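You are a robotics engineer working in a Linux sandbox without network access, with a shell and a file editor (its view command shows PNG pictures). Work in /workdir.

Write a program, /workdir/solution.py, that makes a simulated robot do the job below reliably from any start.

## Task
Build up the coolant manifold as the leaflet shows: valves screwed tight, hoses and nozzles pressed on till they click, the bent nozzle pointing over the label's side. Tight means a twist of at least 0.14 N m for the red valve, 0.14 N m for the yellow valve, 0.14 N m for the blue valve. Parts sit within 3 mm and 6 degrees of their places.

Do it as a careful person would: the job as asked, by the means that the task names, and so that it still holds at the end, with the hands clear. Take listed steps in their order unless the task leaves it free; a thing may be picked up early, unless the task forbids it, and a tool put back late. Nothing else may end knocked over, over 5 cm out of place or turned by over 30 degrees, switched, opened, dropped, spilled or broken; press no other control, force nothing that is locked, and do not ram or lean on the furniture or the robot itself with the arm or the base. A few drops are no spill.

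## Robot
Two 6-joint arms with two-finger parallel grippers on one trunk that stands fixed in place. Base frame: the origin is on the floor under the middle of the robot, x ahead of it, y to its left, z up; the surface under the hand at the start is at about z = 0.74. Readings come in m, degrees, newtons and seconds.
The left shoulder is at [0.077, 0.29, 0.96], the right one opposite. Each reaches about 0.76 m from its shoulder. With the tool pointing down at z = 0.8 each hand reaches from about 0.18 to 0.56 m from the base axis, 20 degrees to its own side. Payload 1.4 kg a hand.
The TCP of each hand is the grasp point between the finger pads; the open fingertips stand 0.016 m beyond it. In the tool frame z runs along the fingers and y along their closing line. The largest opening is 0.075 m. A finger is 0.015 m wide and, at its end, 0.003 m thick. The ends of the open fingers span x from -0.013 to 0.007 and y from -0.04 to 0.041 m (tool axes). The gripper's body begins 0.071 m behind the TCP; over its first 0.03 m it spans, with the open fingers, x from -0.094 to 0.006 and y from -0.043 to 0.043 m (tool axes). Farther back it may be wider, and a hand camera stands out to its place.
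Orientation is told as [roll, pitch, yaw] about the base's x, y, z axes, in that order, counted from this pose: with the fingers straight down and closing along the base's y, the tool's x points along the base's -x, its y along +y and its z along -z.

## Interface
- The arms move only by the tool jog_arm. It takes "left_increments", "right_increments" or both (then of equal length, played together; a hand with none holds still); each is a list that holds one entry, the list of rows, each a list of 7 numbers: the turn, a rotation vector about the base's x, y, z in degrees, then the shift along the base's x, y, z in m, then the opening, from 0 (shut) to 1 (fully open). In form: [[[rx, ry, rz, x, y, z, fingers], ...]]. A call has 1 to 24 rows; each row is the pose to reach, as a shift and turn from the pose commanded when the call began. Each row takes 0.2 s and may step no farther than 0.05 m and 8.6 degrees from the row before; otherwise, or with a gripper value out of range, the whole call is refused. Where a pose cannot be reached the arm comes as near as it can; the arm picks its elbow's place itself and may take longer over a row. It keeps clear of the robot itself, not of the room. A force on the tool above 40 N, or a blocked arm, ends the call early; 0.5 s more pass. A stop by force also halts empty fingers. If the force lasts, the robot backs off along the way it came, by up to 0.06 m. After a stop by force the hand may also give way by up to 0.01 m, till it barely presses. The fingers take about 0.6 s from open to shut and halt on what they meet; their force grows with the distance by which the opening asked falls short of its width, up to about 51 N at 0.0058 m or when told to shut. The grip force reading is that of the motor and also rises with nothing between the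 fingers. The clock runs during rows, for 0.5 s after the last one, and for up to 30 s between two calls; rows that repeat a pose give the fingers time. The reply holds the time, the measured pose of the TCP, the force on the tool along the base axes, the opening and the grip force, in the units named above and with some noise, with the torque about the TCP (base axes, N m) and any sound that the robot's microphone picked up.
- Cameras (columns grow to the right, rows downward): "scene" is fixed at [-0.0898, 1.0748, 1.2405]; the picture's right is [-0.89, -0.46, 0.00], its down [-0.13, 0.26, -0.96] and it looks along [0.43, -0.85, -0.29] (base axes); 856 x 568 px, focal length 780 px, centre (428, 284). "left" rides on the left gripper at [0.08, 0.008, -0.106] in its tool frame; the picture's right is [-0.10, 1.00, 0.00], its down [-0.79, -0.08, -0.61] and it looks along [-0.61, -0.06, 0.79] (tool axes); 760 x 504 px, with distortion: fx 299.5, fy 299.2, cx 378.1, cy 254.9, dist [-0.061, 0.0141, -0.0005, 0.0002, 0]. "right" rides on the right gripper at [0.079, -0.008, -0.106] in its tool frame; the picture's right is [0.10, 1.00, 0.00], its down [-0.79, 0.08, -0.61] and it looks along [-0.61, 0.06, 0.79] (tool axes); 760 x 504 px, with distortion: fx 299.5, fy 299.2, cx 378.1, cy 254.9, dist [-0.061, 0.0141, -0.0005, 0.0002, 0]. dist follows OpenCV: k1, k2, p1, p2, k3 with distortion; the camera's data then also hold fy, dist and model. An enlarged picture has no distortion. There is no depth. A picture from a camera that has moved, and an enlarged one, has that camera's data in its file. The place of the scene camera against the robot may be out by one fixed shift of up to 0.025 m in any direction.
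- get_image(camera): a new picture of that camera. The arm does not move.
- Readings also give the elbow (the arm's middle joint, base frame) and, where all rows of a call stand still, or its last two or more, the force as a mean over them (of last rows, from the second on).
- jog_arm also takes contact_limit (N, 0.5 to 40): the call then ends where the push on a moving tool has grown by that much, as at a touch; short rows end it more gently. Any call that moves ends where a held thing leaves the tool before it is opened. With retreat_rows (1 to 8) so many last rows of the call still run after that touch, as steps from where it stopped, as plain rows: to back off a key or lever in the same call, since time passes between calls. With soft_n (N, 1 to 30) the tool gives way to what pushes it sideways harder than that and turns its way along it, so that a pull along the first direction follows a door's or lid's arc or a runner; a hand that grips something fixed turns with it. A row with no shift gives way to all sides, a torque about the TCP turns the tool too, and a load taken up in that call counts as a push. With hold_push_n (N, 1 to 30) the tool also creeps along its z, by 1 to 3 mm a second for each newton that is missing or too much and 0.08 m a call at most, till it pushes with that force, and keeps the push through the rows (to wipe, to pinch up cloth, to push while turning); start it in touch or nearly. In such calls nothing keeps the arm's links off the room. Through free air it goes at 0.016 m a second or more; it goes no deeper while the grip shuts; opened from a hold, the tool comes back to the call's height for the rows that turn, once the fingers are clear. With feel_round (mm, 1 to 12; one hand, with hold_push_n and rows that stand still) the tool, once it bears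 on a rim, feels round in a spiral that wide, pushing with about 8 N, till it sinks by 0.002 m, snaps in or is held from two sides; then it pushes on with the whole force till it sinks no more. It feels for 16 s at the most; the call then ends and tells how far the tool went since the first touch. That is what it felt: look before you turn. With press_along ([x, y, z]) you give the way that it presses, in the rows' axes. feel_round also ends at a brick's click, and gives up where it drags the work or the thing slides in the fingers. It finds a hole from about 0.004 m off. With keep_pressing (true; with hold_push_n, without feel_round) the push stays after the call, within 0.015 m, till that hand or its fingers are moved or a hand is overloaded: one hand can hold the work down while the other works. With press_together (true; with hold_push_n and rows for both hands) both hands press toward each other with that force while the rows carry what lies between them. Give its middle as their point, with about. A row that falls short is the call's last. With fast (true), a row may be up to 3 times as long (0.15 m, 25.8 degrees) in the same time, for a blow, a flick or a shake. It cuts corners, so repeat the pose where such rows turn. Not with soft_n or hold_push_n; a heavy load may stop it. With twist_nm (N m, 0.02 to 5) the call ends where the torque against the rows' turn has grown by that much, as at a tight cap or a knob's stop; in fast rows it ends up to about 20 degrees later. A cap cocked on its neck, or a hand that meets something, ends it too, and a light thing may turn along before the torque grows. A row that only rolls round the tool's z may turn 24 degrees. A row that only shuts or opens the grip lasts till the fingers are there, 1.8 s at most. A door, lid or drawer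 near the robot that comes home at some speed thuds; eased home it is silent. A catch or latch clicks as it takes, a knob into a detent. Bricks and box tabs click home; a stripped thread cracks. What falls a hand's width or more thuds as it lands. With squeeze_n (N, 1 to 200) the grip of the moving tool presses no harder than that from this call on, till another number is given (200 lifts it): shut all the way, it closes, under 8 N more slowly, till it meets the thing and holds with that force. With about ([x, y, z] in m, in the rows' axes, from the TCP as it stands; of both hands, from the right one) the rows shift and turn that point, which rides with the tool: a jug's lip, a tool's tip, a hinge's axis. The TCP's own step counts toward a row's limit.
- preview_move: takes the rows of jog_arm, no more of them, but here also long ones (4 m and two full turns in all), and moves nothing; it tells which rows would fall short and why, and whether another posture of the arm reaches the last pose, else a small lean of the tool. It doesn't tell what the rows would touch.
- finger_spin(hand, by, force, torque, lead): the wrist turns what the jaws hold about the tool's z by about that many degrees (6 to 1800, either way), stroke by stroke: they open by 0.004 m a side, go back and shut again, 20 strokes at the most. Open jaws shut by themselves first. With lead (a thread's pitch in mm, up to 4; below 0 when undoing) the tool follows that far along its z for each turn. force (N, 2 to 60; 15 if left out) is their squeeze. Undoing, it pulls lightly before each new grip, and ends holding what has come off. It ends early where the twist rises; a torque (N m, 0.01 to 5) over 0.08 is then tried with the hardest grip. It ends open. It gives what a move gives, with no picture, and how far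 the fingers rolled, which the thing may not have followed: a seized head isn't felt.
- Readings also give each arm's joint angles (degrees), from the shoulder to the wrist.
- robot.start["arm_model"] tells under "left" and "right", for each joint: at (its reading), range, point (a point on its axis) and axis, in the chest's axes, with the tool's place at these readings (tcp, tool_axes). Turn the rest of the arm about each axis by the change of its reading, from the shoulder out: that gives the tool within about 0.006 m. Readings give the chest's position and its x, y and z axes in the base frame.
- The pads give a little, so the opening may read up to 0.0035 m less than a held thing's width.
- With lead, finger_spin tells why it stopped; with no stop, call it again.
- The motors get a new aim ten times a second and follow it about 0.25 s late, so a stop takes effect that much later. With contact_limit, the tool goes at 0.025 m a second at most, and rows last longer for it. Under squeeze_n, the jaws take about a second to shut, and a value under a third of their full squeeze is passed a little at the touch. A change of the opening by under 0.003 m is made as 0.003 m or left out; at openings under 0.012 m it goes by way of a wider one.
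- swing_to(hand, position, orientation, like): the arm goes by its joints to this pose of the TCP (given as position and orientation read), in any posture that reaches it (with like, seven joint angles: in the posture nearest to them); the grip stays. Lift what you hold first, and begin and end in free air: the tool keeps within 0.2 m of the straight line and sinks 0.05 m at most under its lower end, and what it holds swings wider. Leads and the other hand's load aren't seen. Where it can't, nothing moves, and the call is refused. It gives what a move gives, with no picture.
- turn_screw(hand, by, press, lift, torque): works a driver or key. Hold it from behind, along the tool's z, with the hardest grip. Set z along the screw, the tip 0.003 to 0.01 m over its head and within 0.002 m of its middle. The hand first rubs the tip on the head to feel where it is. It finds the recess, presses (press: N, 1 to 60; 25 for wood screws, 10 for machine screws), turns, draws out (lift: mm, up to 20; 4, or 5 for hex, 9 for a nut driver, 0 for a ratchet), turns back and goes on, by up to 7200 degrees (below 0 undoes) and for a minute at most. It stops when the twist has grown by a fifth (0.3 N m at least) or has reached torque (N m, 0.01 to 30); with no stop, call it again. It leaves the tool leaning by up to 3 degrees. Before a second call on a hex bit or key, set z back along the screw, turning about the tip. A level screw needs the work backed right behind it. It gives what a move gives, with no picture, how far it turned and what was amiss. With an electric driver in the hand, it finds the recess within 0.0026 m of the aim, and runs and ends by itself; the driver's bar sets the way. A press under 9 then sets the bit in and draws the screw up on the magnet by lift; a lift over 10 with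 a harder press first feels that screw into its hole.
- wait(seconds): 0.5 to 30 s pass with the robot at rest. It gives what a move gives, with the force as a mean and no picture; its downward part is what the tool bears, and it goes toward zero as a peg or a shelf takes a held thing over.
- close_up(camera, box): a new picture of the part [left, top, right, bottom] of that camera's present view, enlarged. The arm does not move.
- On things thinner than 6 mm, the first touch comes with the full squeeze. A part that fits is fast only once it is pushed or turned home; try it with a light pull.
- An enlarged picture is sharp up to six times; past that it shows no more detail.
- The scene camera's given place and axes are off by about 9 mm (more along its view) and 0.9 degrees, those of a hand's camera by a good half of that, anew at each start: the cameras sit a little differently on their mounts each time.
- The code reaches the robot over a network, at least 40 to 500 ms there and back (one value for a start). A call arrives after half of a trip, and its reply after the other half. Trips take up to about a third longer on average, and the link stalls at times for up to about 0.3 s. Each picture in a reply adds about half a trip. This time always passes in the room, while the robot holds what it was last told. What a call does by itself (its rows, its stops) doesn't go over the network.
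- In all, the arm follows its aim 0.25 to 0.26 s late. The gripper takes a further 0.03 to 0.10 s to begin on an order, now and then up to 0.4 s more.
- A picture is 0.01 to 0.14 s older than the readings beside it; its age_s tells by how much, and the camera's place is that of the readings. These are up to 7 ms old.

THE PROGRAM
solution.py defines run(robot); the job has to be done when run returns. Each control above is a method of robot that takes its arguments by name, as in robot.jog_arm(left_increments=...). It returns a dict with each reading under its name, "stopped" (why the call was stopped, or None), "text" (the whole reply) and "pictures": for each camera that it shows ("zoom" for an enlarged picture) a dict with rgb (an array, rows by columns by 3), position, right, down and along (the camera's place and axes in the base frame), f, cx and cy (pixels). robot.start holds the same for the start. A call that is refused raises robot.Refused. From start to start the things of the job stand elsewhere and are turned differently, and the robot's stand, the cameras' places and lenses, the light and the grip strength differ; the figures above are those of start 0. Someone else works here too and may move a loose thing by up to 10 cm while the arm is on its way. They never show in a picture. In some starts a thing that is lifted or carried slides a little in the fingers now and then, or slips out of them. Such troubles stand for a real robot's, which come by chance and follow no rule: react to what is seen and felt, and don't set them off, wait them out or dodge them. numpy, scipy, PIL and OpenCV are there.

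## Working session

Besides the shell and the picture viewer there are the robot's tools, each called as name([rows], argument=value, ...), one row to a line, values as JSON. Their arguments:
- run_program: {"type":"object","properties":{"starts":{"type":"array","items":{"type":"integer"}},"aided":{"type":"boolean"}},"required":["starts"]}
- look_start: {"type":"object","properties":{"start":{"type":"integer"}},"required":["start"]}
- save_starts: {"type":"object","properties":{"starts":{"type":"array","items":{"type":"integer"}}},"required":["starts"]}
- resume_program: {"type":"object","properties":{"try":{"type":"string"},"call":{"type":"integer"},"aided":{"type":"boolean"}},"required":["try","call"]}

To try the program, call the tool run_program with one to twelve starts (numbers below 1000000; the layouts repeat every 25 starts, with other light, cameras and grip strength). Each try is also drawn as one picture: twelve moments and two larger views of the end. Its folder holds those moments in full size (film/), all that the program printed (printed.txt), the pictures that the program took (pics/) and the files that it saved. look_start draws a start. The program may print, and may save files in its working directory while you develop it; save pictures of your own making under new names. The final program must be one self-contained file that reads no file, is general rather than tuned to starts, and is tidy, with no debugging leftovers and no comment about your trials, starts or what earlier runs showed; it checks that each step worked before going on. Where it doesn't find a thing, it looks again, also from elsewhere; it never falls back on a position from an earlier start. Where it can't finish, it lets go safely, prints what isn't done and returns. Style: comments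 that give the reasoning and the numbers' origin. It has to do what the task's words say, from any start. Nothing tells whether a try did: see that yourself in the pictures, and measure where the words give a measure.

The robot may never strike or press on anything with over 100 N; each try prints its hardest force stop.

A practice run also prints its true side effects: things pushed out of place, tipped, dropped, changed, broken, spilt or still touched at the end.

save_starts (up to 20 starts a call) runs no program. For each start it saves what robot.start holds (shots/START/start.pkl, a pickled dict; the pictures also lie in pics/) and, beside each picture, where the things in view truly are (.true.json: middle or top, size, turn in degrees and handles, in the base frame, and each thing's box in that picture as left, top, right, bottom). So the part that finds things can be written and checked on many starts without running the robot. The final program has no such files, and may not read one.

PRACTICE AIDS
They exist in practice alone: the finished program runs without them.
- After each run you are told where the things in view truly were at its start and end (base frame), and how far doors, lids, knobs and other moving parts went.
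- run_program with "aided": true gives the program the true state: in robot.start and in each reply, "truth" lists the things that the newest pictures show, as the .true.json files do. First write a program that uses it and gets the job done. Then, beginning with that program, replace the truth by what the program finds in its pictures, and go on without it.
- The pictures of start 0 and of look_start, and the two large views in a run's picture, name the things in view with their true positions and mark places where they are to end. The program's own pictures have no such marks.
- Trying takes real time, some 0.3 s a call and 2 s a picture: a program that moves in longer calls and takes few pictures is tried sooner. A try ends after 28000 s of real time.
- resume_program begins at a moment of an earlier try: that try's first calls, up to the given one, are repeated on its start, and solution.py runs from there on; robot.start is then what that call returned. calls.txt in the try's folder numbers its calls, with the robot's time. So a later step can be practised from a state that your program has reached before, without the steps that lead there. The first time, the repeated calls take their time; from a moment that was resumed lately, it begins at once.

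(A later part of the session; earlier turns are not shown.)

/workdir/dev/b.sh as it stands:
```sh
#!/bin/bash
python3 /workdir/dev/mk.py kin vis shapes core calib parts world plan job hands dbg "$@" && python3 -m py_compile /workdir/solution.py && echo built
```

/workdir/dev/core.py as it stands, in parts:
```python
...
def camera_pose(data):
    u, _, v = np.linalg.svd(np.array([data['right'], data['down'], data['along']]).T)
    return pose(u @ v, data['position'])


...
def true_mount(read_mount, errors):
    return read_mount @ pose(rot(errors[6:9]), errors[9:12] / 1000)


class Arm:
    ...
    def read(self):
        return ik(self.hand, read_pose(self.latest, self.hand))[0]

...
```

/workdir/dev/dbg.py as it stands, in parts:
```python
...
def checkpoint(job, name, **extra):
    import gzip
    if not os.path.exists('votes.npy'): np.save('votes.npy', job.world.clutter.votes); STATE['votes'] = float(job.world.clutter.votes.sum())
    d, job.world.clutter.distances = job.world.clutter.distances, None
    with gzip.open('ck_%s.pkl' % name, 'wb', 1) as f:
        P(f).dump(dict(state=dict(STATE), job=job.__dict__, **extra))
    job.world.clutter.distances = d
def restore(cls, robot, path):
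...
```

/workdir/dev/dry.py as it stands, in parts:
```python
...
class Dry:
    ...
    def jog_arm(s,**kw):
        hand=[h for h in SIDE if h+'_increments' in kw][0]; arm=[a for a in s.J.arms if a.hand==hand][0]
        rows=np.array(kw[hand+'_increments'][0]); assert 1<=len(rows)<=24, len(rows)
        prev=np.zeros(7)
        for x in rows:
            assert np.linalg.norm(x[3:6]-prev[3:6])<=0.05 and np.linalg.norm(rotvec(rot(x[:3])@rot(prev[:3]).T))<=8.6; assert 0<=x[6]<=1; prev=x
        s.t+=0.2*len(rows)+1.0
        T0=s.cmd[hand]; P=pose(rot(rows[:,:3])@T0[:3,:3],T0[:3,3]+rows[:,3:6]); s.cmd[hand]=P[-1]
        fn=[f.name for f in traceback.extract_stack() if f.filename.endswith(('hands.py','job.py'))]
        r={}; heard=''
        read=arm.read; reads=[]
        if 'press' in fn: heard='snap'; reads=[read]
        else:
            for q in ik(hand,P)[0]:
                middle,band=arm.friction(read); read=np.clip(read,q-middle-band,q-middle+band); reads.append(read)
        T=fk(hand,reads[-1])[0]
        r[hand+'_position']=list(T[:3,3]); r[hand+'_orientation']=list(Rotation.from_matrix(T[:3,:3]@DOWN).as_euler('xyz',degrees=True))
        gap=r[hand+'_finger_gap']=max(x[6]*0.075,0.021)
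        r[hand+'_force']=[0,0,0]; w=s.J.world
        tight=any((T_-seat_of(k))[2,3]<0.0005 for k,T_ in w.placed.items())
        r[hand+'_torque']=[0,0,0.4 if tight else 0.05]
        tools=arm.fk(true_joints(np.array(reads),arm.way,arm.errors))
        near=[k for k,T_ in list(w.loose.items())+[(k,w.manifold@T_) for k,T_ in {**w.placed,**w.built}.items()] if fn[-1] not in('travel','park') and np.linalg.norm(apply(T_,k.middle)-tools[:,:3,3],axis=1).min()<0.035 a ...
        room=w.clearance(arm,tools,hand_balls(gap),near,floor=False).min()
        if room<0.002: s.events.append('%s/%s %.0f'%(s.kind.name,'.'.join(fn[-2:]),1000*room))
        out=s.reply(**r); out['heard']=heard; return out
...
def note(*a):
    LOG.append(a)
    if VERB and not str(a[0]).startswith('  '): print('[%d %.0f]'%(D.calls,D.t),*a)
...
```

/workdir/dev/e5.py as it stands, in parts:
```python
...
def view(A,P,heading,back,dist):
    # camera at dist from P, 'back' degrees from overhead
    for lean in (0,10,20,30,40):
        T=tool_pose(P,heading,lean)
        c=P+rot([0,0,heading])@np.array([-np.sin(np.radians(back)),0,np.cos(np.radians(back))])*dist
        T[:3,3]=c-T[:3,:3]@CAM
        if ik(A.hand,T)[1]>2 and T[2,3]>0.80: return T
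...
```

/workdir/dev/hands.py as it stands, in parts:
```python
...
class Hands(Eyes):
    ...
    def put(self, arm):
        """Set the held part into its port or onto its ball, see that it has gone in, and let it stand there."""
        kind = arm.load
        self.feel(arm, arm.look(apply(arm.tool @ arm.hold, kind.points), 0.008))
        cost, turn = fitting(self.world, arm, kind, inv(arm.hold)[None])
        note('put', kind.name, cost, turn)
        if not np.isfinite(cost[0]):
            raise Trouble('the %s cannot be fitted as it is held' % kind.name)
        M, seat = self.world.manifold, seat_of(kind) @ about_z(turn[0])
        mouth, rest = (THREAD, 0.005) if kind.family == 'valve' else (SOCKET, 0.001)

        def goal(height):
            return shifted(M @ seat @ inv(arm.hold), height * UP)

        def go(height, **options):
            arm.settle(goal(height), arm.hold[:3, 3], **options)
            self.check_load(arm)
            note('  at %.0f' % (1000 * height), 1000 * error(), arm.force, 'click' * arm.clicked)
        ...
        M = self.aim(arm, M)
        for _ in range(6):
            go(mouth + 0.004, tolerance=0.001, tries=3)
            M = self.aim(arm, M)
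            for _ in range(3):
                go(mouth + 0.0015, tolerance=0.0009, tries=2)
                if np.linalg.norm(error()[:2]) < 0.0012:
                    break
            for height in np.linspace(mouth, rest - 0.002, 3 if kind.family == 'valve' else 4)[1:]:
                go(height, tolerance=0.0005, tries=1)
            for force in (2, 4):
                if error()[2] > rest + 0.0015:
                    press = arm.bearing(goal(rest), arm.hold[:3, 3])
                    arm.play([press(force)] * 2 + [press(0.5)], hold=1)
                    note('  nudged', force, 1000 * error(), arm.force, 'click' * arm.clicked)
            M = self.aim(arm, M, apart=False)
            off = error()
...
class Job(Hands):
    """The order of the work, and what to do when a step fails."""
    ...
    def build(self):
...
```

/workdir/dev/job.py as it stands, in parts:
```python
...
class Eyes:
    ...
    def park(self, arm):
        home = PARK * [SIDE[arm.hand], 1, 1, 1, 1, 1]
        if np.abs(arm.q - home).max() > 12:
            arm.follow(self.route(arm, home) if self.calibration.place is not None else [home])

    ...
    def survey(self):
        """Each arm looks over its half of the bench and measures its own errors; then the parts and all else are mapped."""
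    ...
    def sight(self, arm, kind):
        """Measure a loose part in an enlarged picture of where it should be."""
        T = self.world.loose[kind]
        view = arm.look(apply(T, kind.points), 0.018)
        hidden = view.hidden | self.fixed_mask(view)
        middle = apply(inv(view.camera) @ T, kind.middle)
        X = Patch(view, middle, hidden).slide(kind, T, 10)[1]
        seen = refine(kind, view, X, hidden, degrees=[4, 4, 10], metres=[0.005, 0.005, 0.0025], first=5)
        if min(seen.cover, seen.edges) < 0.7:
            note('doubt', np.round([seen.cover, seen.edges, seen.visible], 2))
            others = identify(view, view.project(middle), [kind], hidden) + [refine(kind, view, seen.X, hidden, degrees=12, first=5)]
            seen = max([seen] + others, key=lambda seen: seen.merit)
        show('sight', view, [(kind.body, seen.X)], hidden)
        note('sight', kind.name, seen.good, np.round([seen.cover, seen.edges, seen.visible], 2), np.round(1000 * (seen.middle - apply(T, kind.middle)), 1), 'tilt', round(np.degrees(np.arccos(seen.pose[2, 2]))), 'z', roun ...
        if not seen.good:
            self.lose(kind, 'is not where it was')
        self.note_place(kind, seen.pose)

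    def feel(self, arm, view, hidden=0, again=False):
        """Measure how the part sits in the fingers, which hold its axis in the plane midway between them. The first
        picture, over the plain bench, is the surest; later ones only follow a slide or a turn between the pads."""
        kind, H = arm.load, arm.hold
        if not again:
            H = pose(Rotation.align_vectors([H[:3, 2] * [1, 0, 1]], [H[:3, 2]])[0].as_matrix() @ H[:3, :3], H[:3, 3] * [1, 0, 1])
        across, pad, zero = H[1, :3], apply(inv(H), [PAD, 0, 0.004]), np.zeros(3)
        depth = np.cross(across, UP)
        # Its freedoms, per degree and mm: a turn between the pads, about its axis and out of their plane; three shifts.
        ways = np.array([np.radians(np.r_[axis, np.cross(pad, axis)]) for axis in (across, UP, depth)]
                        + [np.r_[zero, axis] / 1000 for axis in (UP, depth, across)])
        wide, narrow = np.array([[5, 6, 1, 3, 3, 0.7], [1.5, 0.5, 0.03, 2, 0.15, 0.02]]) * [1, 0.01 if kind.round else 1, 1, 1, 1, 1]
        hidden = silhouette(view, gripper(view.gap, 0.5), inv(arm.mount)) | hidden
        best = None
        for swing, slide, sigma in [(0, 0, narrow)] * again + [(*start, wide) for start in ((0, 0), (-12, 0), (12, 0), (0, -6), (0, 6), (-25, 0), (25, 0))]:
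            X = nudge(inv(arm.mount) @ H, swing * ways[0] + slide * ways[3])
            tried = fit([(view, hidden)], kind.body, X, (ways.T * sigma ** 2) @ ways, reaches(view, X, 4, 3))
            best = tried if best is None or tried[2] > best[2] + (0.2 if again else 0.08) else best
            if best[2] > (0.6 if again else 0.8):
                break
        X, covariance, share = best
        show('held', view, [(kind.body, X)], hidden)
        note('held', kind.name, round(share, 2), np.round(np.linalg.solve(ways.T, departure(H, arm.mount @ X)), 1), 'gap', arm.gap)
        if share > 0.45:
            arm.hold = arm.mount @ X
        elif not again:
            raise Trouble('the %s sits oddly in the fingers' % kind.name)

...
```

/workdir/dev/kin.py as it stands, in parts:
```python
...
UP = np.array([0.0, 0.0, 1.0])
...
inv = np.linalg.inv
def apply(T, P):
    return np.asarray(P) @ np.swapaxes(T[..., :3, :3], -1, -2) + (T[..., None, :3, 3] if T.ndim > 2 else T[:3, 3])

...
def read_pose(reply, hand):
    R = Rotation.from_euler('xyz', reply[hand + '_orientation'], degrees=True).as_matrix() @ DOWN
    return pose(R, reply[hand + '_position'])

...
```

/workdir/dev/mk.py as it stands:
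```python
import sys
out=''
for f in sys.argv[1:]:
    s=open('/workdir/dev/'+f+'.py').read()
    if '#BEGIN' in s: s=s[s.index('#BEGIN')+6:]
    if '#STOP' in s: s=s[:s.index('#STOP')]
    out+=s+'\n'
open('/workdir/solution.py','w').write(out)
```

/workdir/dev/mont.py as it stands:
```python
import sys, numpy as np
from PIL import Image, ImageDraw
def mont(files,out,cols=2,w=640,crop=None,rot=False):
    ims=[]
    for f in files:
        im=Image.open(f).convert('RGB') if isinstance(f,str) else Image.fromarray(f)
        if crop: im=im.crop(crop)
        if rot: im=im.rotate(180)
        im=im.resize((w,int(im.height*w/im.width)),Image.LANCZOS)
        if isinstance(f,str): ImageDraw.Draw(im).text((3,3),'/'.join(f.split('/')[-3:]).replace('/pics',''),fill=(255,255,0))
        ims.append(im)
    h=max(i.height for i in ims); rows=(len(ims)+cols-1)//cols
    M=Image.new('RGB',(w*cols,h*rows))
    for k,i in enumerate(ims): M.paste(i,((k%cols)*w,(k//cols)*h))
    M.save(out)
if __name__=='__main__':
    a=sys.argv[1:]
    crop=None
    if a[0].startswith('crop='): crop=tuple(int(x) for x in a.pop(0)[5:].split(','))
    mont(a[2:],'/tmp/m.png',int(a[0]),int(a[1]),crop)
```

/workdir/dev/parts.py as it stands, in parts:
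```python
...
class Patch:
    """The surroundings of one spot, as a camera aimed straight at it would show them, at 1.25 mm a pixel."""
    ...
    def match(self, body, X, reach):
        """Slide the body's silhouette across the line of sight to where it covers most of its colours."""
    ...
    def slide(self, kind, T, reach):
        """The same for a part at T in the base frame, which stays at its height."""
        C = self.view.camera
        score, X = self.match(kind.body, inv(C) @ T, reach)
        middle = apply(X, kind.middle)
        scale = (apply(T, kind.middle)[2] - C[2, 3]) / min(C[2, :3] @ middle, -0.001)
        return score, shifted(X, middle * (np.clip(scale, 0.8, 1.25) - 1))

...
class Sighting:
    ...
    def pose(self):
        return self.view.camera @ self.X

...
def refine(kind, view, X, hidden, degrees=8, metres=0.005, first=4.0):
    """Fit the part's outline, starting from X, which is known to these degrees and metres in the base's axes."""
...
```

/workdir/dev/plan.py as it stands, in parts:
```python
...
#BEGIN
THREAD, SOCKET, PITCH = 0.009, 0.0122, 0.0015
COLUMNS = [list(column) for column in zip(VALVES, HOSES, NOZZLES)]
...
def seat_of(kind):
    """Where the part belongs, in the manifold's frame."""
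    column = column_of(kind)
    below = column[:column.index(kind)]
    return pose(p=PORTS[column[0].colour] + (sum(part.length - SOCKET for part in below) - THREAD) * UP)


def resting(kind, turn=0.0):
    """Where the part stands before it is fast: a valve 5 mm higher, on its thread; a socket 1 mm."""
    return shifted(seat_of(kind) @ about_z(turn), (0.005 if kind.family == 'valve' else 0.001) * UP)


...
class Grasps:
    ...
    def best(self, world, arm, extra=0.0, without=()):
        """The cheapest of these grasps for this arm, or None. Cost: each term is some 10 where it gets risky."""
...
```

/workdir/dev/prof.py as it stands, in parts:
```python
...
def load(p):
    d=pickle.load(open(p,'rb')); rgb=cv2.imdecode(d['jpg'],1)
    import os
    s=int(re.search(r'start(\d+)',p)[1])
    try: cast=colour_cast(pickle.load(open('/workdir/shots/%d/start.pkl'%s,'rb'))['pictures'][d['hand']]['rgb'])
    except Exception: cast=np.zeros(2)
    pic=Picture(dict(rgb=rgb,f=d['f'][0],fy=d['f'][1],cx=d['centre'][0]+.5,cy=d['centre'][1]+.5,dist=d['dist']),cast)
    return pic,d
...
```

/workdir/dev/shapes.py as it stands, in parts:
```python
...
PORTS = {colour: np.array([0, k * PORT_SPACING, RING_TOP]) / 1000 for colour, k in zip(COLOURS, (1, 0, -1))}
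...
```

```bash
cd /workdir/dev; cat > /tmp/corner.py <<'E'
import sys,glob,re,pickle; sys.path.insert(0,'/workdir/dev')
from plan import *
for s in (0,3,5,11):
    d='/workdir/runs/044_start%d/'%s
    st=pickle.load(open('/workdir/shots/%d/start.pkl'%s,'rb'))
    lines=open(d+'out.txt').read().split('\n'); last=None; jet=False
    for l in lines:
        m=re.match(r'\[(\d+) \d+s\] (.*)',l)
        if not m: continue
        if m[2].startswith('held'): last=int(m[1]); jet='jet' in m[2]
        if 'in?' in m[2] and jet:
            off=np.array(m[2].split('[')[1].strip(']').split(),float)
            if np.hypot(*off[:2])>1.3: continue
            D=pickle.load(open(d+'d%03d_held.pkl'%last,'rb')); h=D['hand']
            rm=inv(read_pose(st,h))@camera_pose(st['pictures'][h]); H=true_mount(rm,D['errors'])@D['items'][0]
            c=apply(inv(H),[[0.007,0,0.016],[0.007,0,0.005],[-0.013,0,0.016]])*1000
            print(s,m[1],off,'lean %.0f'%np.degrees(np.arccos(-H[2,2])),'corner z %.1f r %.1f'%(c[0,2],np.hypot(*c[0,:2])),'sum %.1f'%(off[2]+c[0,2]))
E
python3 /tmp/corner.py
```

```text
0 500 [-0.32 -0.66  6.76] lean 66 corner z -4.0 r 1.2 sum 2.8
0 514 [ 0.53 -0.05  6.35] lean 65 corner z -4.0 r 1.7 sum 2.3
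0 530 [0.28 0.14 6.72] lean 66 corner z -4.1 r 1.6 sum 2.7
0 547 [-0.   -0.26  6.72] lean 66 corner z -4.0 r 1.3 sum 2.7
0 564 [-0.    0.25  6.92] lean 66 corner z -4.0 r 1.5 sum 2.9
0 579 [ 0.06 -0.31  6.74] lean 66 corner z -4.1 r 1.3 sum 2.7
0 614 [ 0.14 -0.85  6.62] lean 66 corner z -4.5 r 1.5 sum 2.1
0 650 [ 0.32  1.23 10.49] lean 66 corner z -4.6 r 1.4 sum 5.9
0 669 [-0.12 -0.69  7.07] lean 66 corner z -4.6 r 1.3 sum 2.5
0 683 [-0.03 -0.27  6.49] lean 66 corner z -4.6 r 1.6 sum 1.9
0 699 [ 0.09 -0.23  7.05] lean 66 corner z -4.6 r 1.8 sum 2.5
0 732 [-0.04 -0.64  7.49] lean 65 corner z -2.3 r 4.0 sum 5.2
0 741 [-0.25 -0.52  7.15] lean 66 corner z -2.4 r 4.1 sum 4.7
0 756 [ 0.44 -0.02  6.97] lean 65 corner z -2.4 r 4.7 sum 4.5
0 772 [ 0.03 -0.55  7.09] lean 66 corner z -2.4 r 4.0 sum 4.7
0 789 [ 0.06 -0.51  7.13] lean 66 corner z -2.5 r 3.9 sum 4.7
0 804 [ 0.25 -0.79  7.07] lean 66 corner z -2.5 r 3.8 sum 4.6
0 840 [-0.12 -0.45  7.15] lean 66 corner z -2.6 r 0.2 sum 4.6
0 853 [-0.27 -0.15  6.76] lean 66 corner z -2.6 r 0.7 sum 4.1
0 892 [0.75 0.34 8.93] lean 72 corner z -2.3 r 1.3 sum 6.7
0 909 [ 0.46 -0.24  6.92] lean 74 corner z -2.4 r 1.5 sum 4.6
0 924 [ 0.27 -0.44  7.42] lean 74 corner z -2.4 r 1.4 sum 5.0
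0 977 [ 0.73 -0.97  9.18] lean 71 corner z -0.3 r 0.3 sum 8.8
0 1004 [0.27 0.27 6.69] lean 70 corner z -1.3 r 1.8 sum 5.4
0 1039 [0.15 0.08 6.59] lean 70 corner z -1.4 r 1.6 sum 5.2
3 534 [0.67 0.03 5.9 ] lean 66 corner z -3.7 r 5.4 sum 2.2
3 556 [-0.18  0.08  5.23] lean 67 corner z -2.5 r 6.3 sum 2.8
3 634 [1.08 0.46 6.04] lean 65 corner z -3.3 r 2.6 sum 2.7
3 755 [ 0.34 -0.42  5.62] lean 72 corner z -1.2 r 3.9 sum 4.4
3 781 [0.33 0.39 8.3 ] lean 72 corner z -1.3 r 4.0 sum 7.0
3 824 [0.78 0.26 5.89] lean 65 corner z -3.3 r 2.2 sum 2.6
3 875 [-0.16  0.48  5.95] lean 64 corner z -3.4 r 2.6 sum 2.6
5 548 [ 0.73 -0.15  6.82] lean 66 corner z -5.3 r 4.6 sum 1.5
5 563 [1.15 0.41 7.07] lean 66 corner z -5.4 r 4.1 sum 1.7
5 594 [ 0.01 -0.3   6.44] lean 67 corner z -5.2 r 5.5 sum 1.2
5 605 [1.21 0.31 6.86] lean 66 corner z -5.4 r 4.4 sum 1.5
5 678 [1.14 0.29 6.78] lean 64 corner z -6.0 r 4.4 sum 0.7
5 688 [1.08 0.19 6.47] lean 64 corner z -6.0 r 4.2 sum 0.5
5 700 [0.98 0.2  6.54] lean 64 corner z -6.0 r 4.0 sum 0.5
5 710 [1.03 0.1  6.74] lean 64 corner z -6.0 r 4.1 sum 0.7
5 751 [-0.2  -0.35  8.65] lean 68 corner z -3.4 r 1.3 sum 5.3
5 762 [ 0.08 -0.23  6.39] lean 70 corner z -3.8 r 2.0 sum 2.6
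5 776 [-0.08 -0.21  6.65] lean 70 corner z -3.7 r 1.8 sum 2.9
5 787 [ 0.06 -0.23  6.34] lean 70 corner z -3.8 r 1.9 sum 2.5
5 797 [-0.07  0.15  6.44] lean 70 corner z -3.7 r 1.7 sum 2.7
5 810 [ 0.79 -0.66  8.88] lean 70 corner z -3.7 r 1.8 sum 5.1
5 863 [0.74 0.06 8.62] lean 68 corner z -4.4 r 0.2 sum 4.3
5 876 [-1.07  0.73  6.19] lean 69 corner z -4.3 r 0.7 sum 1.9
5 888 [-0.13 -0.49  6.66] lean 69 corner z -4.4 r 0.7 sum 2.2
5 928 [ 0.15 -0.03  8.46] lean 71 corner z -4.4 r 0.7 sum 4.1
11 530 [0.88 0.45 6.12] lean 78 corner z -3.2 r 4.3 sum 3.0
11 543 [0.55 0.35 7.8 ] lean 79 corner z -2.7 r 5.4 sum 5.1
11 556 [0.37 0.29 5.25] lean 80 corner z -2.3 r 6.2 sum 3.0
11 567 [ 0.03 -0.48  5.52] lean 82 corner z -2.0 r 7.3 sum 3.5
11 580 [-0.41 -0.72  7.32] lean 86 corner z -1.5 r 8.4 sum 5.8
11 627 [ 0.5  -0.51  6.44] lean 66 corner z -5.2 r 6.7 sum 1.2
11 742 [-1.1  -0.35  5.13] lean 68 corner z -3.7 r 5.1 sum 1.4
11 755 [ 0.28 -0.5   6.1 ] lean 68 corner z -4.8 r 4.0 sum 1.3
11 799 [0.97 0.55 8.82] lean 69 corner z -4.9 r 4.1 sum 3.9
11 852 [1.2  0.26 6.83] lean 72 corner z -5.4 r 7.3 sum 1.4
11 878 [1.03 0.19 6.24] lean 72 corner z -5.5 r 7.0 sum 0.7
11 951 [ 0.89 -0.11  6.37] lean 67 corner z -5.0 r 4.3 sum 1.4
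```

View /workdir/start0/pics/000_scene.png

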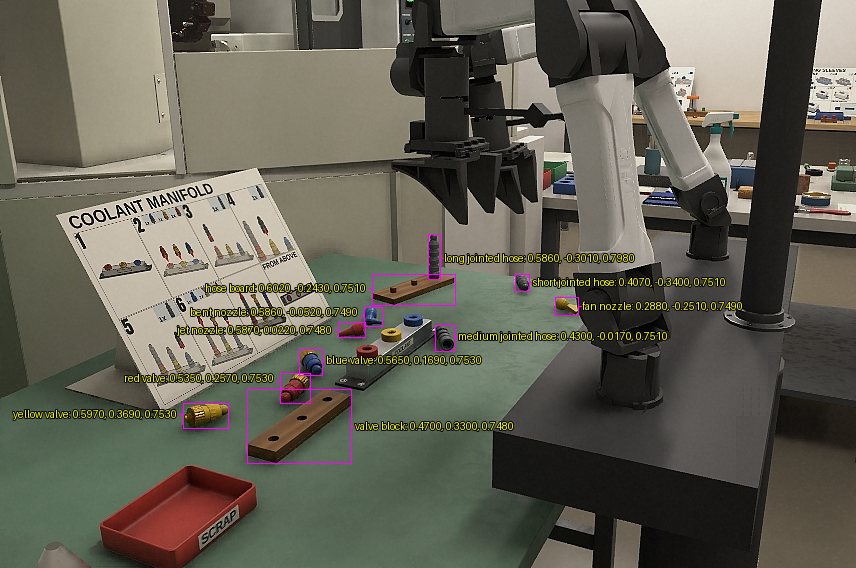

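```bash
cd /workdir/runs; for s in 0 3 5 11; do echo == $s; grep -E "^###|heard|sound|click|snap" 044_start$s/replies.txt | grep -B1 -iE "heard|sound|click|snap" | grep -v "^--" | paste - - | cut -c1-200 | head -30; done; cat /workdir/start0/pics/000_scene.json | head -50
```

```text
== 0
### 342 jog_arm {} 	heard: snap
### 388 jog_arm {} 	heard: snap
### 453 jog_arm {} 	heard: snap
== 3
### 380 jog_arm {} 	heard: snap
### 440 jog_arm {} 	heard: snap
### 482 jog_arm {} 	heard: snap
== 5
### 382 jog_arm {} 	heard: snap
### 442 jog_arm {} 	heard: snap
### 517 jog_arm {} 	heard: snap
### 828 jog_arm {} 	heard: thud
== 11
### 345 jog_arm {} 	heard: snap
### 441 jog_arm {} 	heard: snap
### 499 jog_arm {} 	heard: snap
{"position": [-0.0898, 1.0748, 1.2405], "right": [-0.8905, -0.455, 0.0], "down": [-0.1336, 0.2615, -0.9559], "along": [0.4349, -0.8513, -0.2936], "f": 780.3, "cx": 428.0, "cy": 284.0, "age_s": 0.072}
```

```bash
cd /workdir/runs; for s in 0 3 5 11; do echo == $s; grep -E "STOP|missed|TROUBLE|doubt|refused|found|early" 044_start$s/out.txt | cut -c1-150 | head -24; sort -k3 -n -r 044_start$s/lags.txt | head -8 | cut -c1-120; echo; awk '$5==1' 044_start$s/lags.txt | head; done
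```

```text
== 0
[216 516s] travel missed [ 0.16 -0.25  0.02  2.22 -0.23 -0.08]
[289 696s] doubt [0.93 0.3  1.  ]
[289 696s] TROUBLE the long hose is not where it was
[292 703s] travel missed [-0.12 -0.69  1.38 -1.57 -0.53 -0.14]
[299 717s] found long hose [ 553.05 -300.19  796.83] [-1.97 -1.12 -0.47] [  0.75   1.   641.2 ]
[301 725s] doubt [0.91 0.39 1.  ]
[301 725s] TROUBLE the long hose is not where it was
[305 732s] found long hose [ 556.18 -298.14  797.54] [3.13 2.05 0.7 ] [  0.82   0.96 426.94]
[320 762s] STOP stopped in row 3 (right hand): the arm was blocked; the commanded pose is now the measured one [50. 42. 78.  3.  2.  2.]
[389 889s] STOP stopped in row 8 (right hand): the arm was blocked; the commanded pose is now the measured one [45. 56. 44. 49.  2.  2.]
[394 902s] travel missed [ 0.11  0.16 -0.07 -2.16 -1.02  0.38]
[421 947s] STOP stopped in row 3 (right hand): the arm was blocked; the commanded pose is now the measured one [ 39.  28. 141. -72.   2.   1.]
[423 950s] STOP stopped in row 3 (right hand): the arm was blocked; the commanded pose is now the measured one [ 39.  28. 141. -72.   2.   2.]
[425 953s] STOP stopped in row 3 (right hand): the arm was blocked; the commanded pose is now the measured one [ 39.  27. 140. -72.   2.   2.]
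[467 1028s] STOP stopped in row 8 (right hand): the arm was blocked; the commanded pose is now the measured one [32. 52. 68. 16. -2.  6.]
[486 1065s] travel missed [ 0.38 -0.02 -2.1   0.76 -0.15  0.35]
[501 1087s] STOP stopped in row 3 (right hand): the arm was blocked; the commanded pose is now the measured one [ 51.  30. 101. -27.   6.   5.]
[503 1090s] STOP stopped in row 3 (right hand): the arm was blocked; the commanded pose is now the measured one [ 51.  30. 101. -28.   5.   6.]
[515 1108s] STOP stopped in row 3 (right hand): the arm was blocked; the commanded pose is now the measured one [ 52.  30. 100. -26.   8.   6.]
[517 1111s] STOP stopped in row 3 (right hand): the arm was blocked; the commanded pose is now the measured one [ 52.  30. 100. -26.   9.   6.]
[519 1114s] STOP stopped in row 3 (right hand): the arm was blocked; the commanded pose is now the measured one [ 52.  30.  99. -25.   8.   5.]
[522 1118s] STOP stopped in row 3 (right hand): the arm was blocked; the commanded pose is now the measured one [ 52.  30.  99. -26.   8.   5.]
[531 1132s] STOP stopped in row 3 (right hand): the arm was blocked; the commanded pose is now the measured one [ 52.  30. 101. -26.   8.   6.]
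[533 1135s] STOP stopped in row 3 (right hand): the arm was blocked; the commanded pose is now the measured one [ 52.  30. 101. -27.   8.   6.]
389 right 73.3 10.3 1 -0.06 -4.44 -3.36 -2.47 -0.1 -0.08 44.9 56.5 43.7 48.6 2.3 2.1
437 right 59.1 10.7 0 -0.71 3.06 1.27 5.95 1.82 -1.23 38.3 38.9 143.7 -93.5 0.8 1.1
454 right 52.9 7.5 0 0.15 -3.79 -2.31 -1.39 -0.59 0.15 38.8 46.3 61.0 46.4 2.5 -0.2
436 right 43.4 7.5 0 -0.64 2.44 1.23 3.45 1.52 -1.07 38.3 37.3 143.7 -90.9 0.8 0.9
958 right 42.2 5.8 0 -0.11 2.14 1.48 2.16 -0.23 -0.1 49.9 30.0 107.0 -39.3 1.0 1.7
649 right 42.2 5.3 0 0.03 2.17 1.91 1.17 0.82 -0.42 48.9 30.6 101.4 -28.7 -2.8 1.0
633 right 42.0 5.6 0 -0.08 2.24 1.49 1.78 0.7 0.07 48.9 30.6 101.2 -28.3 -2.8 0.4
1019 right 41.8 5.8 0 -0.15 1.96 1.68 2.05 -0.11 -0.95 49.9 30.0 106.1 -37.7 1.3 2.0

320 right 23.5 3.0 1 -0.11 -2.56 0.76 -0.69 -1.43 0.78 50.2 42.1 77.6 3.4 2.4 2.4
389 right 73.3 10.3 1 -0.06 -4.44 -3.36 -2.47 -0.1 -0.08 44.9 56.5 43.7 48.6 2.3 2.1
421 right 19.6 1.9 1 -0.04 -2.0 -1.25 1.36 -0.3 -0.16 38.8 27.6 140.6 -71.9 2.1 1.2
423 right 17.2 2.2 1 0.02 -1.56 -1.31 1.24 1.06 0.95 38.8 27.6 140.5 -71.9 2.3 2.3
425 right 9.3 1.9 1 -0.26 0.19 -1.31 -0.06 -1.34 -1.08 38.6 27.5 140.5 -71.9 1.7 1.7
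467 right 33.0 2.9 1 -0.27 -2.84 -0.84 0.95 -0.81 -0.8 32.4 51.9 67.8 15.6 -2.5 6.4
501 right 30.3 2.4 1 0.34 -2.37 -1.68 1.81 1.12 0.04 51.1 29.7 101.0 -27.2 6.1 5.3
503 right 23.0 3.5 1 0.43 -0.27 -1.56 -1.26 -0.98 0.84 51.2 29.7 101.0 -28.0 5.4 6.1
515 right 31.7 2.6 1 0.01 -2.57 -1.48 1.55 -0.89 -0.24 51.7 30.1 100.0 -26.1 8.4 5.6
517 right 29.3 3.1 1 -0.46 -2.3 -1.17 0.86 -1.4 0.88 51.7 30.0 99.6 -25.5 8.5 6.2
== 3
[49 71s] early fan nozzle 0.6509999999999999 6.701351666072168
[94 180s] STOP stopped in row 6 (left hand): the held thing left the tool; the commanded pose is now the measured one [-53.  24. 130.  41. -29.  81.]
[94 180s] TROUBLE the red valve is not in the fingers
[99 189s] found red valve [257.33 207.12 751.4 ] [-35.86  11.91 -62.61] [  0.7    0.91 396.4 ]
[100 195s] STOP out of reach [-52.  38. 113.  63. -18.  60.]
[109 209s] travel missed [ 0.07  0.42 -0.47  1.99 -0.08 -0.14]
[245 512s] STOP stopped in row 7 (left hand): the held thing left the tool; the commanded pose is now the measured one [ 11.  43.  84.  25.  -7. -12.]
[245 512s] TROUBLE the blue valve is not in the fingers
[250 518s] found blue valve [548.59 400.39 751.74] [  0.79  -0.87 -59.61] [  0.73   0.89 340.99]
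[276 563s] STOP stopped in row 5 (left hand): the held thing left the tool; the commanded pose is now the measured one [-25.  27. 130.  26. -36.  79.]
[276 563s] TROUBLE the blue valve is not in the fingers
[280 570s] travel missed [-0.25  0.94 -2.55  0.94  0.02 -0.18]
[283 573s] found blue valve [364.92 317.96 752.02] [  6.22   7.34 -54.72] [  0.57   0.91 259.03]
[601 1096s] TROUBLE the jet nozzle does not go onto its seat
[699 1224s] TROUBLE the jet nozzle does not go onto its seat
[792 1345s] TROUBLE the jet nozzle does not go onto its seat
[891 1474s] TROUBLE the jet nozzle does not go onto its seat
[908 1503s] STOP stopped in row 12 (right hand): the held thing left the tool; the commanded pose is now the measured one [ 23.  11. 105.  19. -17.  4
[908 1503s] TROUBLE the jet nozzle is not in the fingers
908 right 200.0 62.5 1 24.99 24.02 -11.98 -35.78 22.84 -43.01 23.0 11.3 104.6 18.7 -17.0 46.1
441 right 70.9 10.9 0 0.12 -4.93 -2.18 -3.76 -0.62 -0.1 41.3 58.8 42.1 55.0 1.0 2.7
483 right 60.3 9.3 0 -0.07 -4.41 -3.15 -1.71 -0.24 0.15 34.8 56.5 45.6 63.8 0.8 2.0
860 right 46.3 7.3 0 -0.15 2.22 0.92 4.14 0.13 -0.04 46.6 36.7 94.1 -16.1 1.6 2.0
597 right 46.2 7.9 0 0.1 2.08 0.52 5.2 -0.12 -0.5 47.8 37.4 96.1 -21.6 5.6 4.3
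598 right 45.6 7.7 0 0.13 2.1 0.49 5.07 -0.19 -0.59 47.8 37.4 96.1 -21.4 5.6 4.2
861 right 45.4 7.2 0 -0.08 2.07 0.98 4.16 0.28 -0.05 46.5 36.9 94.1 -16.0 1.5 1.9
581 right 45.1 6.8 0 0.04 1.81 1.58 3.4 -0.0 0.15 47.6 37.8 95.4 -20.5 5.4 3.4

94 left 14.7 1.0 1 0.09 -2.76 -1.22 3.26 0.81 0.34 -52.8 24.5 129.7 40.7 -28.7 80.5
245 left 26.2 1.8 1 -0.03 -2.44 -1.61 2.63 0.83 0.84 10.7 42.8 84.5 25.0 -6.6 -11.7
276 left 19.8 1.8 1 0.27 -3.99 -1.11 4.37 0.79 -0.95 -24.9 26.9 130.5 25.6 -36.0 79.2
908 right 200.0 62.5 1 24.99 24.02 -11.98 -35.78 22.84 -43.01 23.0 11.3 104.6 18.7 -17.0 46.1
== 5
[49 79s] early jet nozzle 0.705 7.411523734992083
[237 540s] travel missed [-0.88  0.62 -1.75 -0.29  0.21 -0.08]
[336 763s] travel missed [ 0.83  0.06 -0.04  0.77 -0.56  1.58]
[403 870s] travel missed [ 0.02 -0.35 -1.16  2.55 -1.23  2.03]
[432 914s] travel missed [ 0.01 -0.14  0.28 -0.07 -0.03  1.62]
[454 949s] STOP stopped in row 6 (right hand): the held thing left the tool; the commanded pose is now the measured one [-25.  38. 104.  -7. -24. -19.
[454 949s] TROUBLE the medium hose is not in the fingers
[456 954s] travel missed [-0.12 -0.71 -0.38  0.45 -0.17  1.68]
[461 959s] found medium hose [ 552.04 -471.53  750.67] [ -1.07  -0.81 -67.86] [  0.79   0.86 408.97]
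[471 980s] travel missed [-0.08 -0.2   0.06  1.69 -0.22  0.24]
[480 995s] travel missed [ 0.08 -0.13 -0.02 -0.14  0.07  1.75]
[490 1011s] travel missed [ 0.14 -0.43 -0.    0.79 -0.06  1.51]
[619 1196s] TROUBLE the jet nozzle does not go onto its seat
[712 1328s] TROUBLE the jet nozzle does not go onto its seat
[715 1336s] STOP stopped in row 1 (right hand): the held thing left the tool; the commanded pose is now the measured one [ 26.  43. 118.  21. -42.  90
[718 1339s] TROUBLE the jet nozzle is not in the fingers
[721 1346s] travel missed [ 0.09  0.35 -0.2   0.06  0.19  1.72]
[724 1348s] found jet nozzle [342.19 -20.42 748.13] [ 41.42   3.79 -22.82] [  0.84   0.96 247.87]
[812 1476s] TROUBLE the jet nozzle does not go onto its seat
[828 1505s] STOP stopped in row 10 (left hand): the held thing left the tool; the commanded pose is now the measured one [-45.   7. 114.  20. -25.  51
[828 1505s] TROUBLE the jet nozzle is not in the fingers
[832 1512s] travel missed [ 0.12 -0.67 -0.41 -3.36  0.02 -0.02]
[834 1515s] travel missed [ 0.05  0.06  0.05 -3.38 -0.17 -0.03]
[837 1518s] found jet nozzle [429.46 -58.95 747.35] [  11.86 -130.38 -221.08] [  0.87   0.98 323.72]
828 left 105.1 65.9 1 9.28 11.15 2.26 -35.56 22.71 -50.02 -45.5 7.4 113.5 19.8 -25.5 50.6
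383 right 55.1 8.5 0 0.25 -4.17 -2.57 -1.77 0.01 0.49 34.7 53.7 50.5 60.7 -0.3 4.3
443 right 45.2 6.1 0 0.06 -3.66 -2.96 0.6 -0.51 0.79 26.6 49.8 58.2 62.8 -1.3 6.4
518 right 41.2 5.8 0 0.0 -3.52 -2.63 0.33 -0.39 0.49 17.9 41.9 72.3 56.7 -1.8 3.3
914 left 38.8 5.9 0 -0.13 2.47 1.0 2.41 -0.66 0.22 -35.4 21.8 122.4 -30.9 0.3 2.1
354 right 38.4 5.5 0 -0.25 3.77 0.2 1.34 -1.6 -0.24 34.8 29.9 102.2 3.6 0.6 6.7
356 right 38.2 4.9 0 -0.12 2.53 2.02 0.23 -0.45 1.02 34.9 29.0 104.6 0.5 0.7 6.9
355 right 38.0 4.8 0 -0.05 2.48 2.12 0.06 -0.47 0.99 34.8 29.0 104.4 0.7 0.6 6.9

454 right 20.2 1.9 1 0.05 -2.03 -1.03 1.69 0.67 -0.74 -24.7 38.0 104.1 -7.3 -24.1 -19.3
715 right 15.7 2.8 1 0.2 2.35 0.53 -2.4 0.5 2.54 26.0 43.0 118.1 20.8 -42.3 89.9
828 left 105.1 65.9 1 9.28 11.15 2.26 -35.56 22.71 -50.02 -45.5 7.4 113.5 19.8 -25.5 50.6
== 11
[302 637s] travel missed [-0.26 -0.53  1.54 -0.69 -0.72  1.17]
[305 639s] doubt [0.93 0.26 1.  ]
[305 639s] TROUBLE the long hose is not where it was
[309 645s] found long hose [ 557.91 -502.43  796.56] [-0.41 -2.14  0.28] [  0.65   1.   537.67]
[311 652s] doubt [0.96 0.34 1.  ]
[311 652s] TROUBLE the long hose is not where it was
[315 658s] found long hose [ 558.88 -501.91  796.47] [ 0.97  0.52 -0.09] [  0.66   1.   536.62]
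[350 714s] travel missed [-0.05  0.4  -0.27  2.27 -0.01  0.84]
[505 925s] travel missed [ 1.05  0.51 -0.31  2.98  0.97  0.19]
[595 1036s] TROUBLE the jet nozzle does not go onto its seat
[695 1161s] TROUBLE the jet nozzle does not go onto its seat
[801 1293s] TROUBLE the jet nozzle does not go onto its seat
[893 1408s] TROUBLE the jet nozzle does not go onto its seat
[991 1529s] TROUBLE the jet nozzle does not go onto its seat
346 right 53.1 8.6 0 0.02 -3.86 -2.77 -1.93 0.15 0.24 29.7 47.8 62.2 56.3 -1.2 -0.7
442 right 42.3 5.6 0 0.08 -3.55 -2.86 0.81 -0.12 0.32 20.9 45.6 66.3 59.8 -2.0 0.8
798 right 40.5 6.9 0 0.26 2.41 0.77 3.73 0.67 -0.25 27.4 16.5 131.8 -36.8 -7.4 -2.3
500 right 40.4 5.7 0 0.02 -3.72 -2.39 0.42 -0.21 0.2 12.0 40.0 76.0 55.9 -2.0 -3.1
797 right 39.9 6.8 0 0.22 2.41 0.74 3.62 0.67 -0.18 27.5 16.5 131.8 -36.8 -7.4 -2.2
667 right 39.6 7.3 0 -0.15 1.41 1.06 4.73 0.02 0.49 28.8 16.7 131.1 -35.6 -3.8 -1.9
889 right 39.5 7.0 0 -0.1 2.13 0.68 4.14 -0.08 0.14 29.5 17.7 133.3 -41.4 -1.1 -0.2
668 right 39.5 7.2 0 -0.23 1.42 1.1 4.61 -0.12 0.58 28.8 16.7 131.0 -35.5 -3.6 -1.9
```

```bash
cd /workdir/runs; rm -f /tmp/m.png; python3 ../dev/mont.py 3 620 044_start0/v289_sight.jpg 044_start0/v301_sight.jpg 044_start11/v305_sight.jpg 044_start11/v311_sight.jpg $(ls 044_start0/v3[01]*_sight.jpg | tail -1) $(ls 044_start11/v3[12]*_sight.jpg | tail -1); sed -n '/^\[28[5-9] /,/^\[318 /p' 044_start0/out.txt | cut -c1-160
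```

```text
[285 683s]   seat 0.89 [ 1.1  0.3 -1.2 -0.3 -0.6 -1.3] [0.2 0.1 0.4]
[285 683s] gauge [0.71 0.69] [ 0.2  0.  -0.3] [ 0.1  0.1 -0.2] tilt 1.5 turn -30.1
[286 686s] next long hose 2.4 0.3
[289 696s] doubt [0.93 0.3  1.  ]
[289 696s] sight long hose False [0.93 0.33 1.  ] [15.5 -8.2  1.9] tilt 4 z 799.2
[289 696s] TROUBLE the long hose is not where it was
[292 703s] travel missed [-0.12 -0.69  1.38 -1.57 -0.53 -0.14]
[299 717s] found long hose [ 553.05 -300.19  796.83] [-1.97 -1.12 -0.47] [  0.75   1.   641.2 ]
[299 717s] next long hose 2.4 0.3
[301 725s] doubt [0.91 0.39 1.  ]
[301 725s] sight long hose False [0.91 0.39 1.  ] [ 17.  -14.3   0.1] tilt 0 z 796.9
[301 725s] TROUBLE the long hose is not where it was
[305 732s] found long hose [ 556.18 -298.14  797.54] [3.13 2.05 0.7 ] [  0.82   0.96 426.94]
[305 732s] next long hose 2.4 0.3
[307 737s] sight long hose True [0.8  0.89 1.  ] [ 0.1  4.1 -4.6] tilt 0 z 792.9
[307 737s] pick long hose right cost 2.5 gap 0.036 slant 0 lean 45 q [  6.  33. 114.  -9.  18.  19.]
[308 740s]   down [-1.1  1.  -0.9]  [ 1.1 -0.9  0.7]
[309 743s]   down [-1.2  0.9  0. ]  [0.  0.8 1.5]
[311 746s]   down [ 0.8 -0.2  0.4]  [0.1 0.4 0.5]
[312 748s]   shut 0.0211 0.022 [ 0.8 -0.   0.1] [-0.8 -0.7  1.5]
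[314 750s] held long hose 0.98 [ 0.1  0.  -0.3 -3.6  4.1  0.2] gap 0.0211
[314 750s] put long hose [0.02] [70.]
[317 757s]   at 24 [ 1.34  0.02 25.71] [-2.6 -2.6 -0.4] 
[318 757s] held long hose 0.98 [ 0.2 -0.  -0.   0.1  0.  -0. ] gap 0.0211
```

View /tmp/m.png

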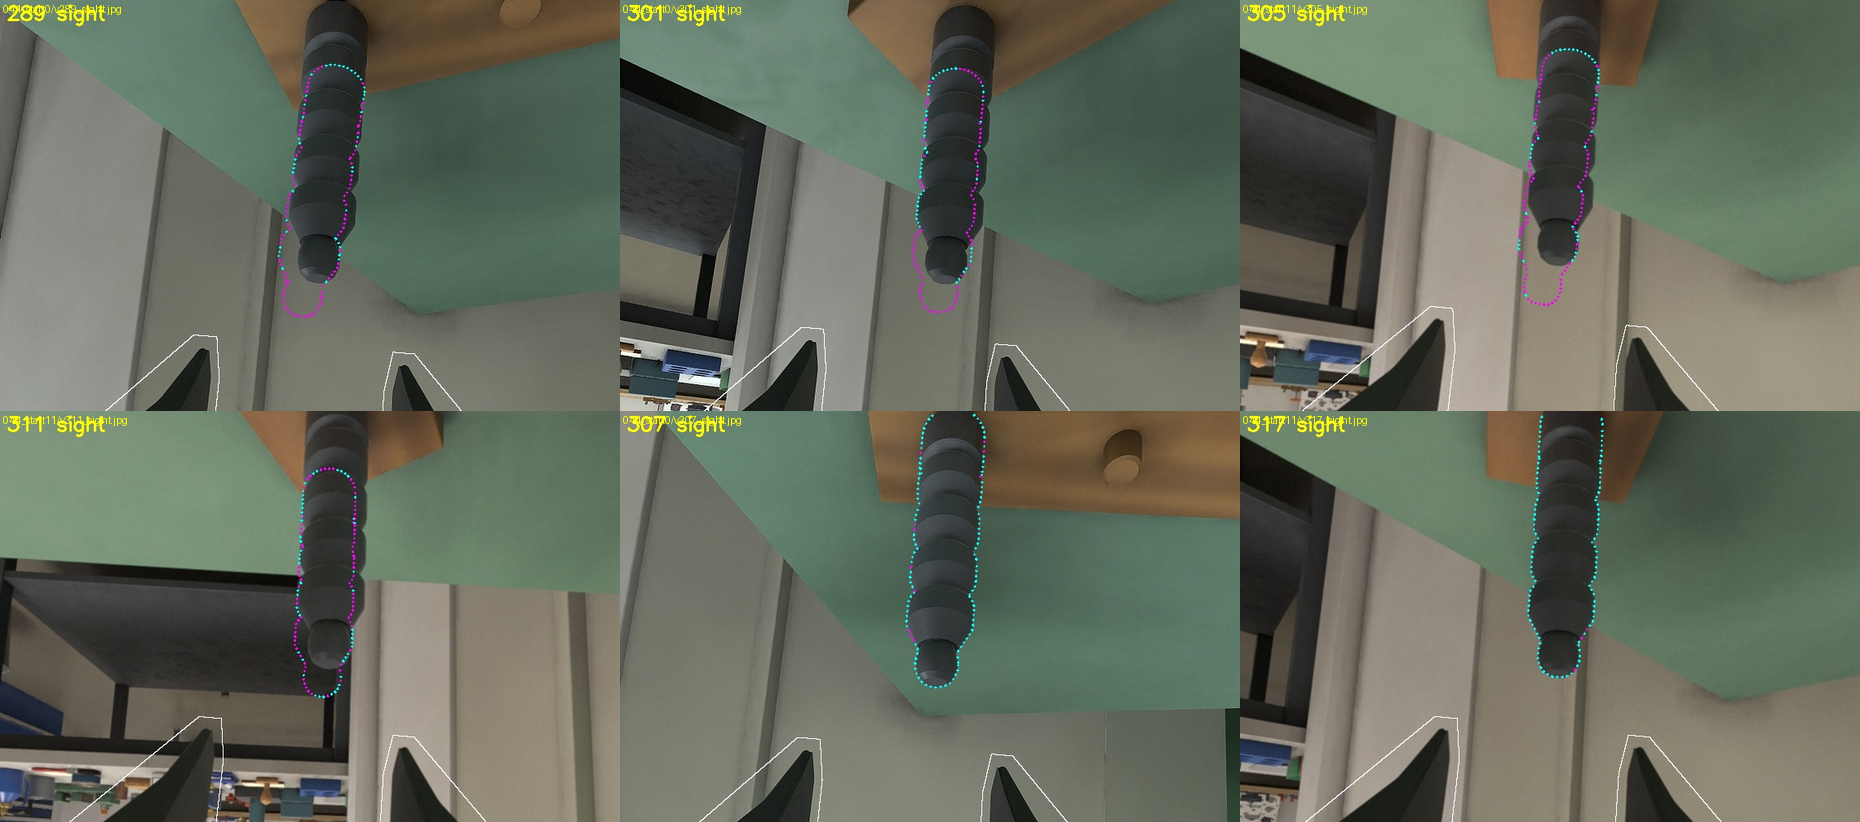

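```bash
cd /workdir/dev; python3 - <<'E'
import re
def sub(f,a,b,n=1):
    s=open(f).read(); assert s.count(a)>=1,(f,a); open(f,'w').write(s.replace(a,b))
sub('job.py',"""        X = Patch(view, middle, hidden).slide(kind, T, 10)[1]
        seen = refine(kind, view, X, hidden, degrees=[4, 4, 10], metres=[0.005, 0.005, 0.0025], first=5)
""","""        starts = inv(view.camera) @ T, Patch(view, middle, hidden).slide(kind, T, 10)[1]
        seen = max((refine(kind, view, X, hidden, degrees=[4, 4, 10], metres=[0.005, 0.005, 0.0025], first=5) for X in starts),
                   key=lambda seen: seen.merit)
""")
sub('job.py',"best[2] + (0.2 if again else 0.08)","best[2] + (0.25 if again else 0.08)")
sub('job.py',"if best[2] > (0.6 if again else 0.8):","if best[2] > (0.4 if again else 0.8):")
sub('job.py',"        if share > 0.45:\n","        if share > 0.4:\n")
sub('plan.py',"THREAD, SOCKET, PITCH = 0.009, 0.0122, 0.0015","DEPTHS, PITCH = {'valve': 0.009, 'hose': 0.0122, 'nozzle': 0.0064}, 0.0015")
sub('plan.py',"""    below = column[:column.index(kind)]
    return pose(p=PORTS[column[0].colour] + (sum(part.length - SOCKET for part in below) - THREAD) * UP)""","""    below = column[:column.index(kind)]
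    height = sum(part.length - DEPTHS[part.family] for part in below) - DEPTHS[kind.family]
    return pose(p=PORTS[column[0].colour] + height * UP)""")
sub('hands.py',"mouth, rest = (THREAD, 0.005) if kind.family == 'valve' else (SOCKET, 0.001)","mouth, rest, arm.clicked = DEPTHS[kind.family], (resting(kind) - seat)[2, 3], False")
sub('hands.py',"3 if kind.family == 'valve' else 4)[1:]","4 if kind.family == 'hose' else 3)[1:]")
E
grep -n "SOCKET\|THREAD" *.py | grep -v "^x\|^e[0-9]"; for s in 0 3 5 11; do grep -m1 "next jet" ../runs/044_start$s/out.txt; done; ls ../runs/044_start11/ck_*; cat ../runs/044_start11/calls.txt | sed -n '498,506p'; cat x14.py | head -20
```

```text
[457 1008s] next jet nozzle None 1.0
[486 942s] next jet nozzle None 3.8
[521 1057s] next jet nozzle 3.3 0.7
[503 917s] next jet nozzle 6.4 1.0
../runs/044_start11/ck_049.pkl
../runs/044_start11/ck_067.pkl
../runs/044_start11/ck_088.pkl
../runs/044_start11/ck_132.pkl
../runs/044_start11/ck_150.pkl
../runs/044_start11/ck_173.pkl
../runs/044_start11/ck_214.pkl
../runs/044_start11/ck_230.pkl
../runs/044_start11/ck_259.pkl
../runs/044_start11/ck_301.pkl
../runs/044_start11/ck_305.pkl
../runs/044_start11/ck_309.pkl
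../runs/044_start11/ck_311.pkl
../runs/044_start11/ck_315.pkl
../runs/044_start11/ck_340.pkl
../runs/044_start11/ck_349.pkl
../runs/044_start11/ck_430.pkl
../runs/044_start11/ck_445.pkl
../runs/044_start11/ck_462.pkl
../runs/044_start11/ck_489.pkl
../runs/044_start11/ck_503.pkl
../runs/044_start11/ck_595.pkl
../runs/044_start11/ck_602.pkl
../runs/044_start11/ck_695.pkl
../runs/044_start11/ck_702.pkl
../runs/044_start11/ck_801.pkl
../runs/044_start11/ck_808.pkl
../runs/044_start11/ck_893.pkl
../runs/044_start11/ck_900.pkl
../runs/044_start11/ck_991.pkl
../runs/044_start11/ck_998.pkl
498 909.5 s jog_arm
499 911.3 s jog_arm
500 913.4 s jog_arm
501 914.4 s jog_arm
502 915.7 s jog_arm
503 917.4 s jog_arm
504 923.6 s jog_arm
505 924.9 s jog_arm
506 925.8 s swing_to
LOG=[]
_look=Arm.look
def look(self,points=None,border=0.01):
    v=_look(self,points,border)
    LOG.append(('wide' if points is None else 'zoom',dict(hand=v.arm.hand,gap=v.gap,way=v.way,read=v.read,jpg=cv2.imencode('.jpg',v.rgb.astype('u1'),[cv2.IMWRITE_JPEG_QUALITY,97])[1],f=v.f,centre=v.centre,dist=v.dist)))
    return v
Arm.look=look
def go(robot):
    J=Hands(robot); J.take_stock=lambda views:None
    try: J.survey()
    finally: pickle.dump(dict(start=robot.start,log=LOG),open('log.pkl','wb'))
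    note(J.calibration.place,[a.errors for a in J.arms],[len(s) for s in J.calibration.sightings.values()])
```

```bash
cd /workdir/dev; cat > y2.py <<'E'
def go(robot):
    import glob
    t=robot.start['time']; path=None
    if t>1:
        for run_ in open('/workdir/dev/resume.txt').read().split():
            for line in open('/workdir/runs/%s/calls.txt'%run_):
                w=line.split()
                if w[0].isdigit() and abs(float(w[1])-t)<0.11 and os.path.exists('/workdir/runs/%s/ck_%03d.pkl'%(run_,int(w[0]))): path='/workdir/runs/%s/ck_%03d.pkl'%(run_,int(w[0]))
        note('resume',t,path)
        J,_=restore(Job,robot,path)
    else:
        J=Job(robot); J.survey(); checkpoint(J,'%03d'%STATE['n'])
    try: J.build()
    finally:
        for a in J.arms: J.park(a)
E
echo "044_start0 044_start3 044_start5 044_start11" > resume.txt; ./b.sh y2
```

```text
built
```

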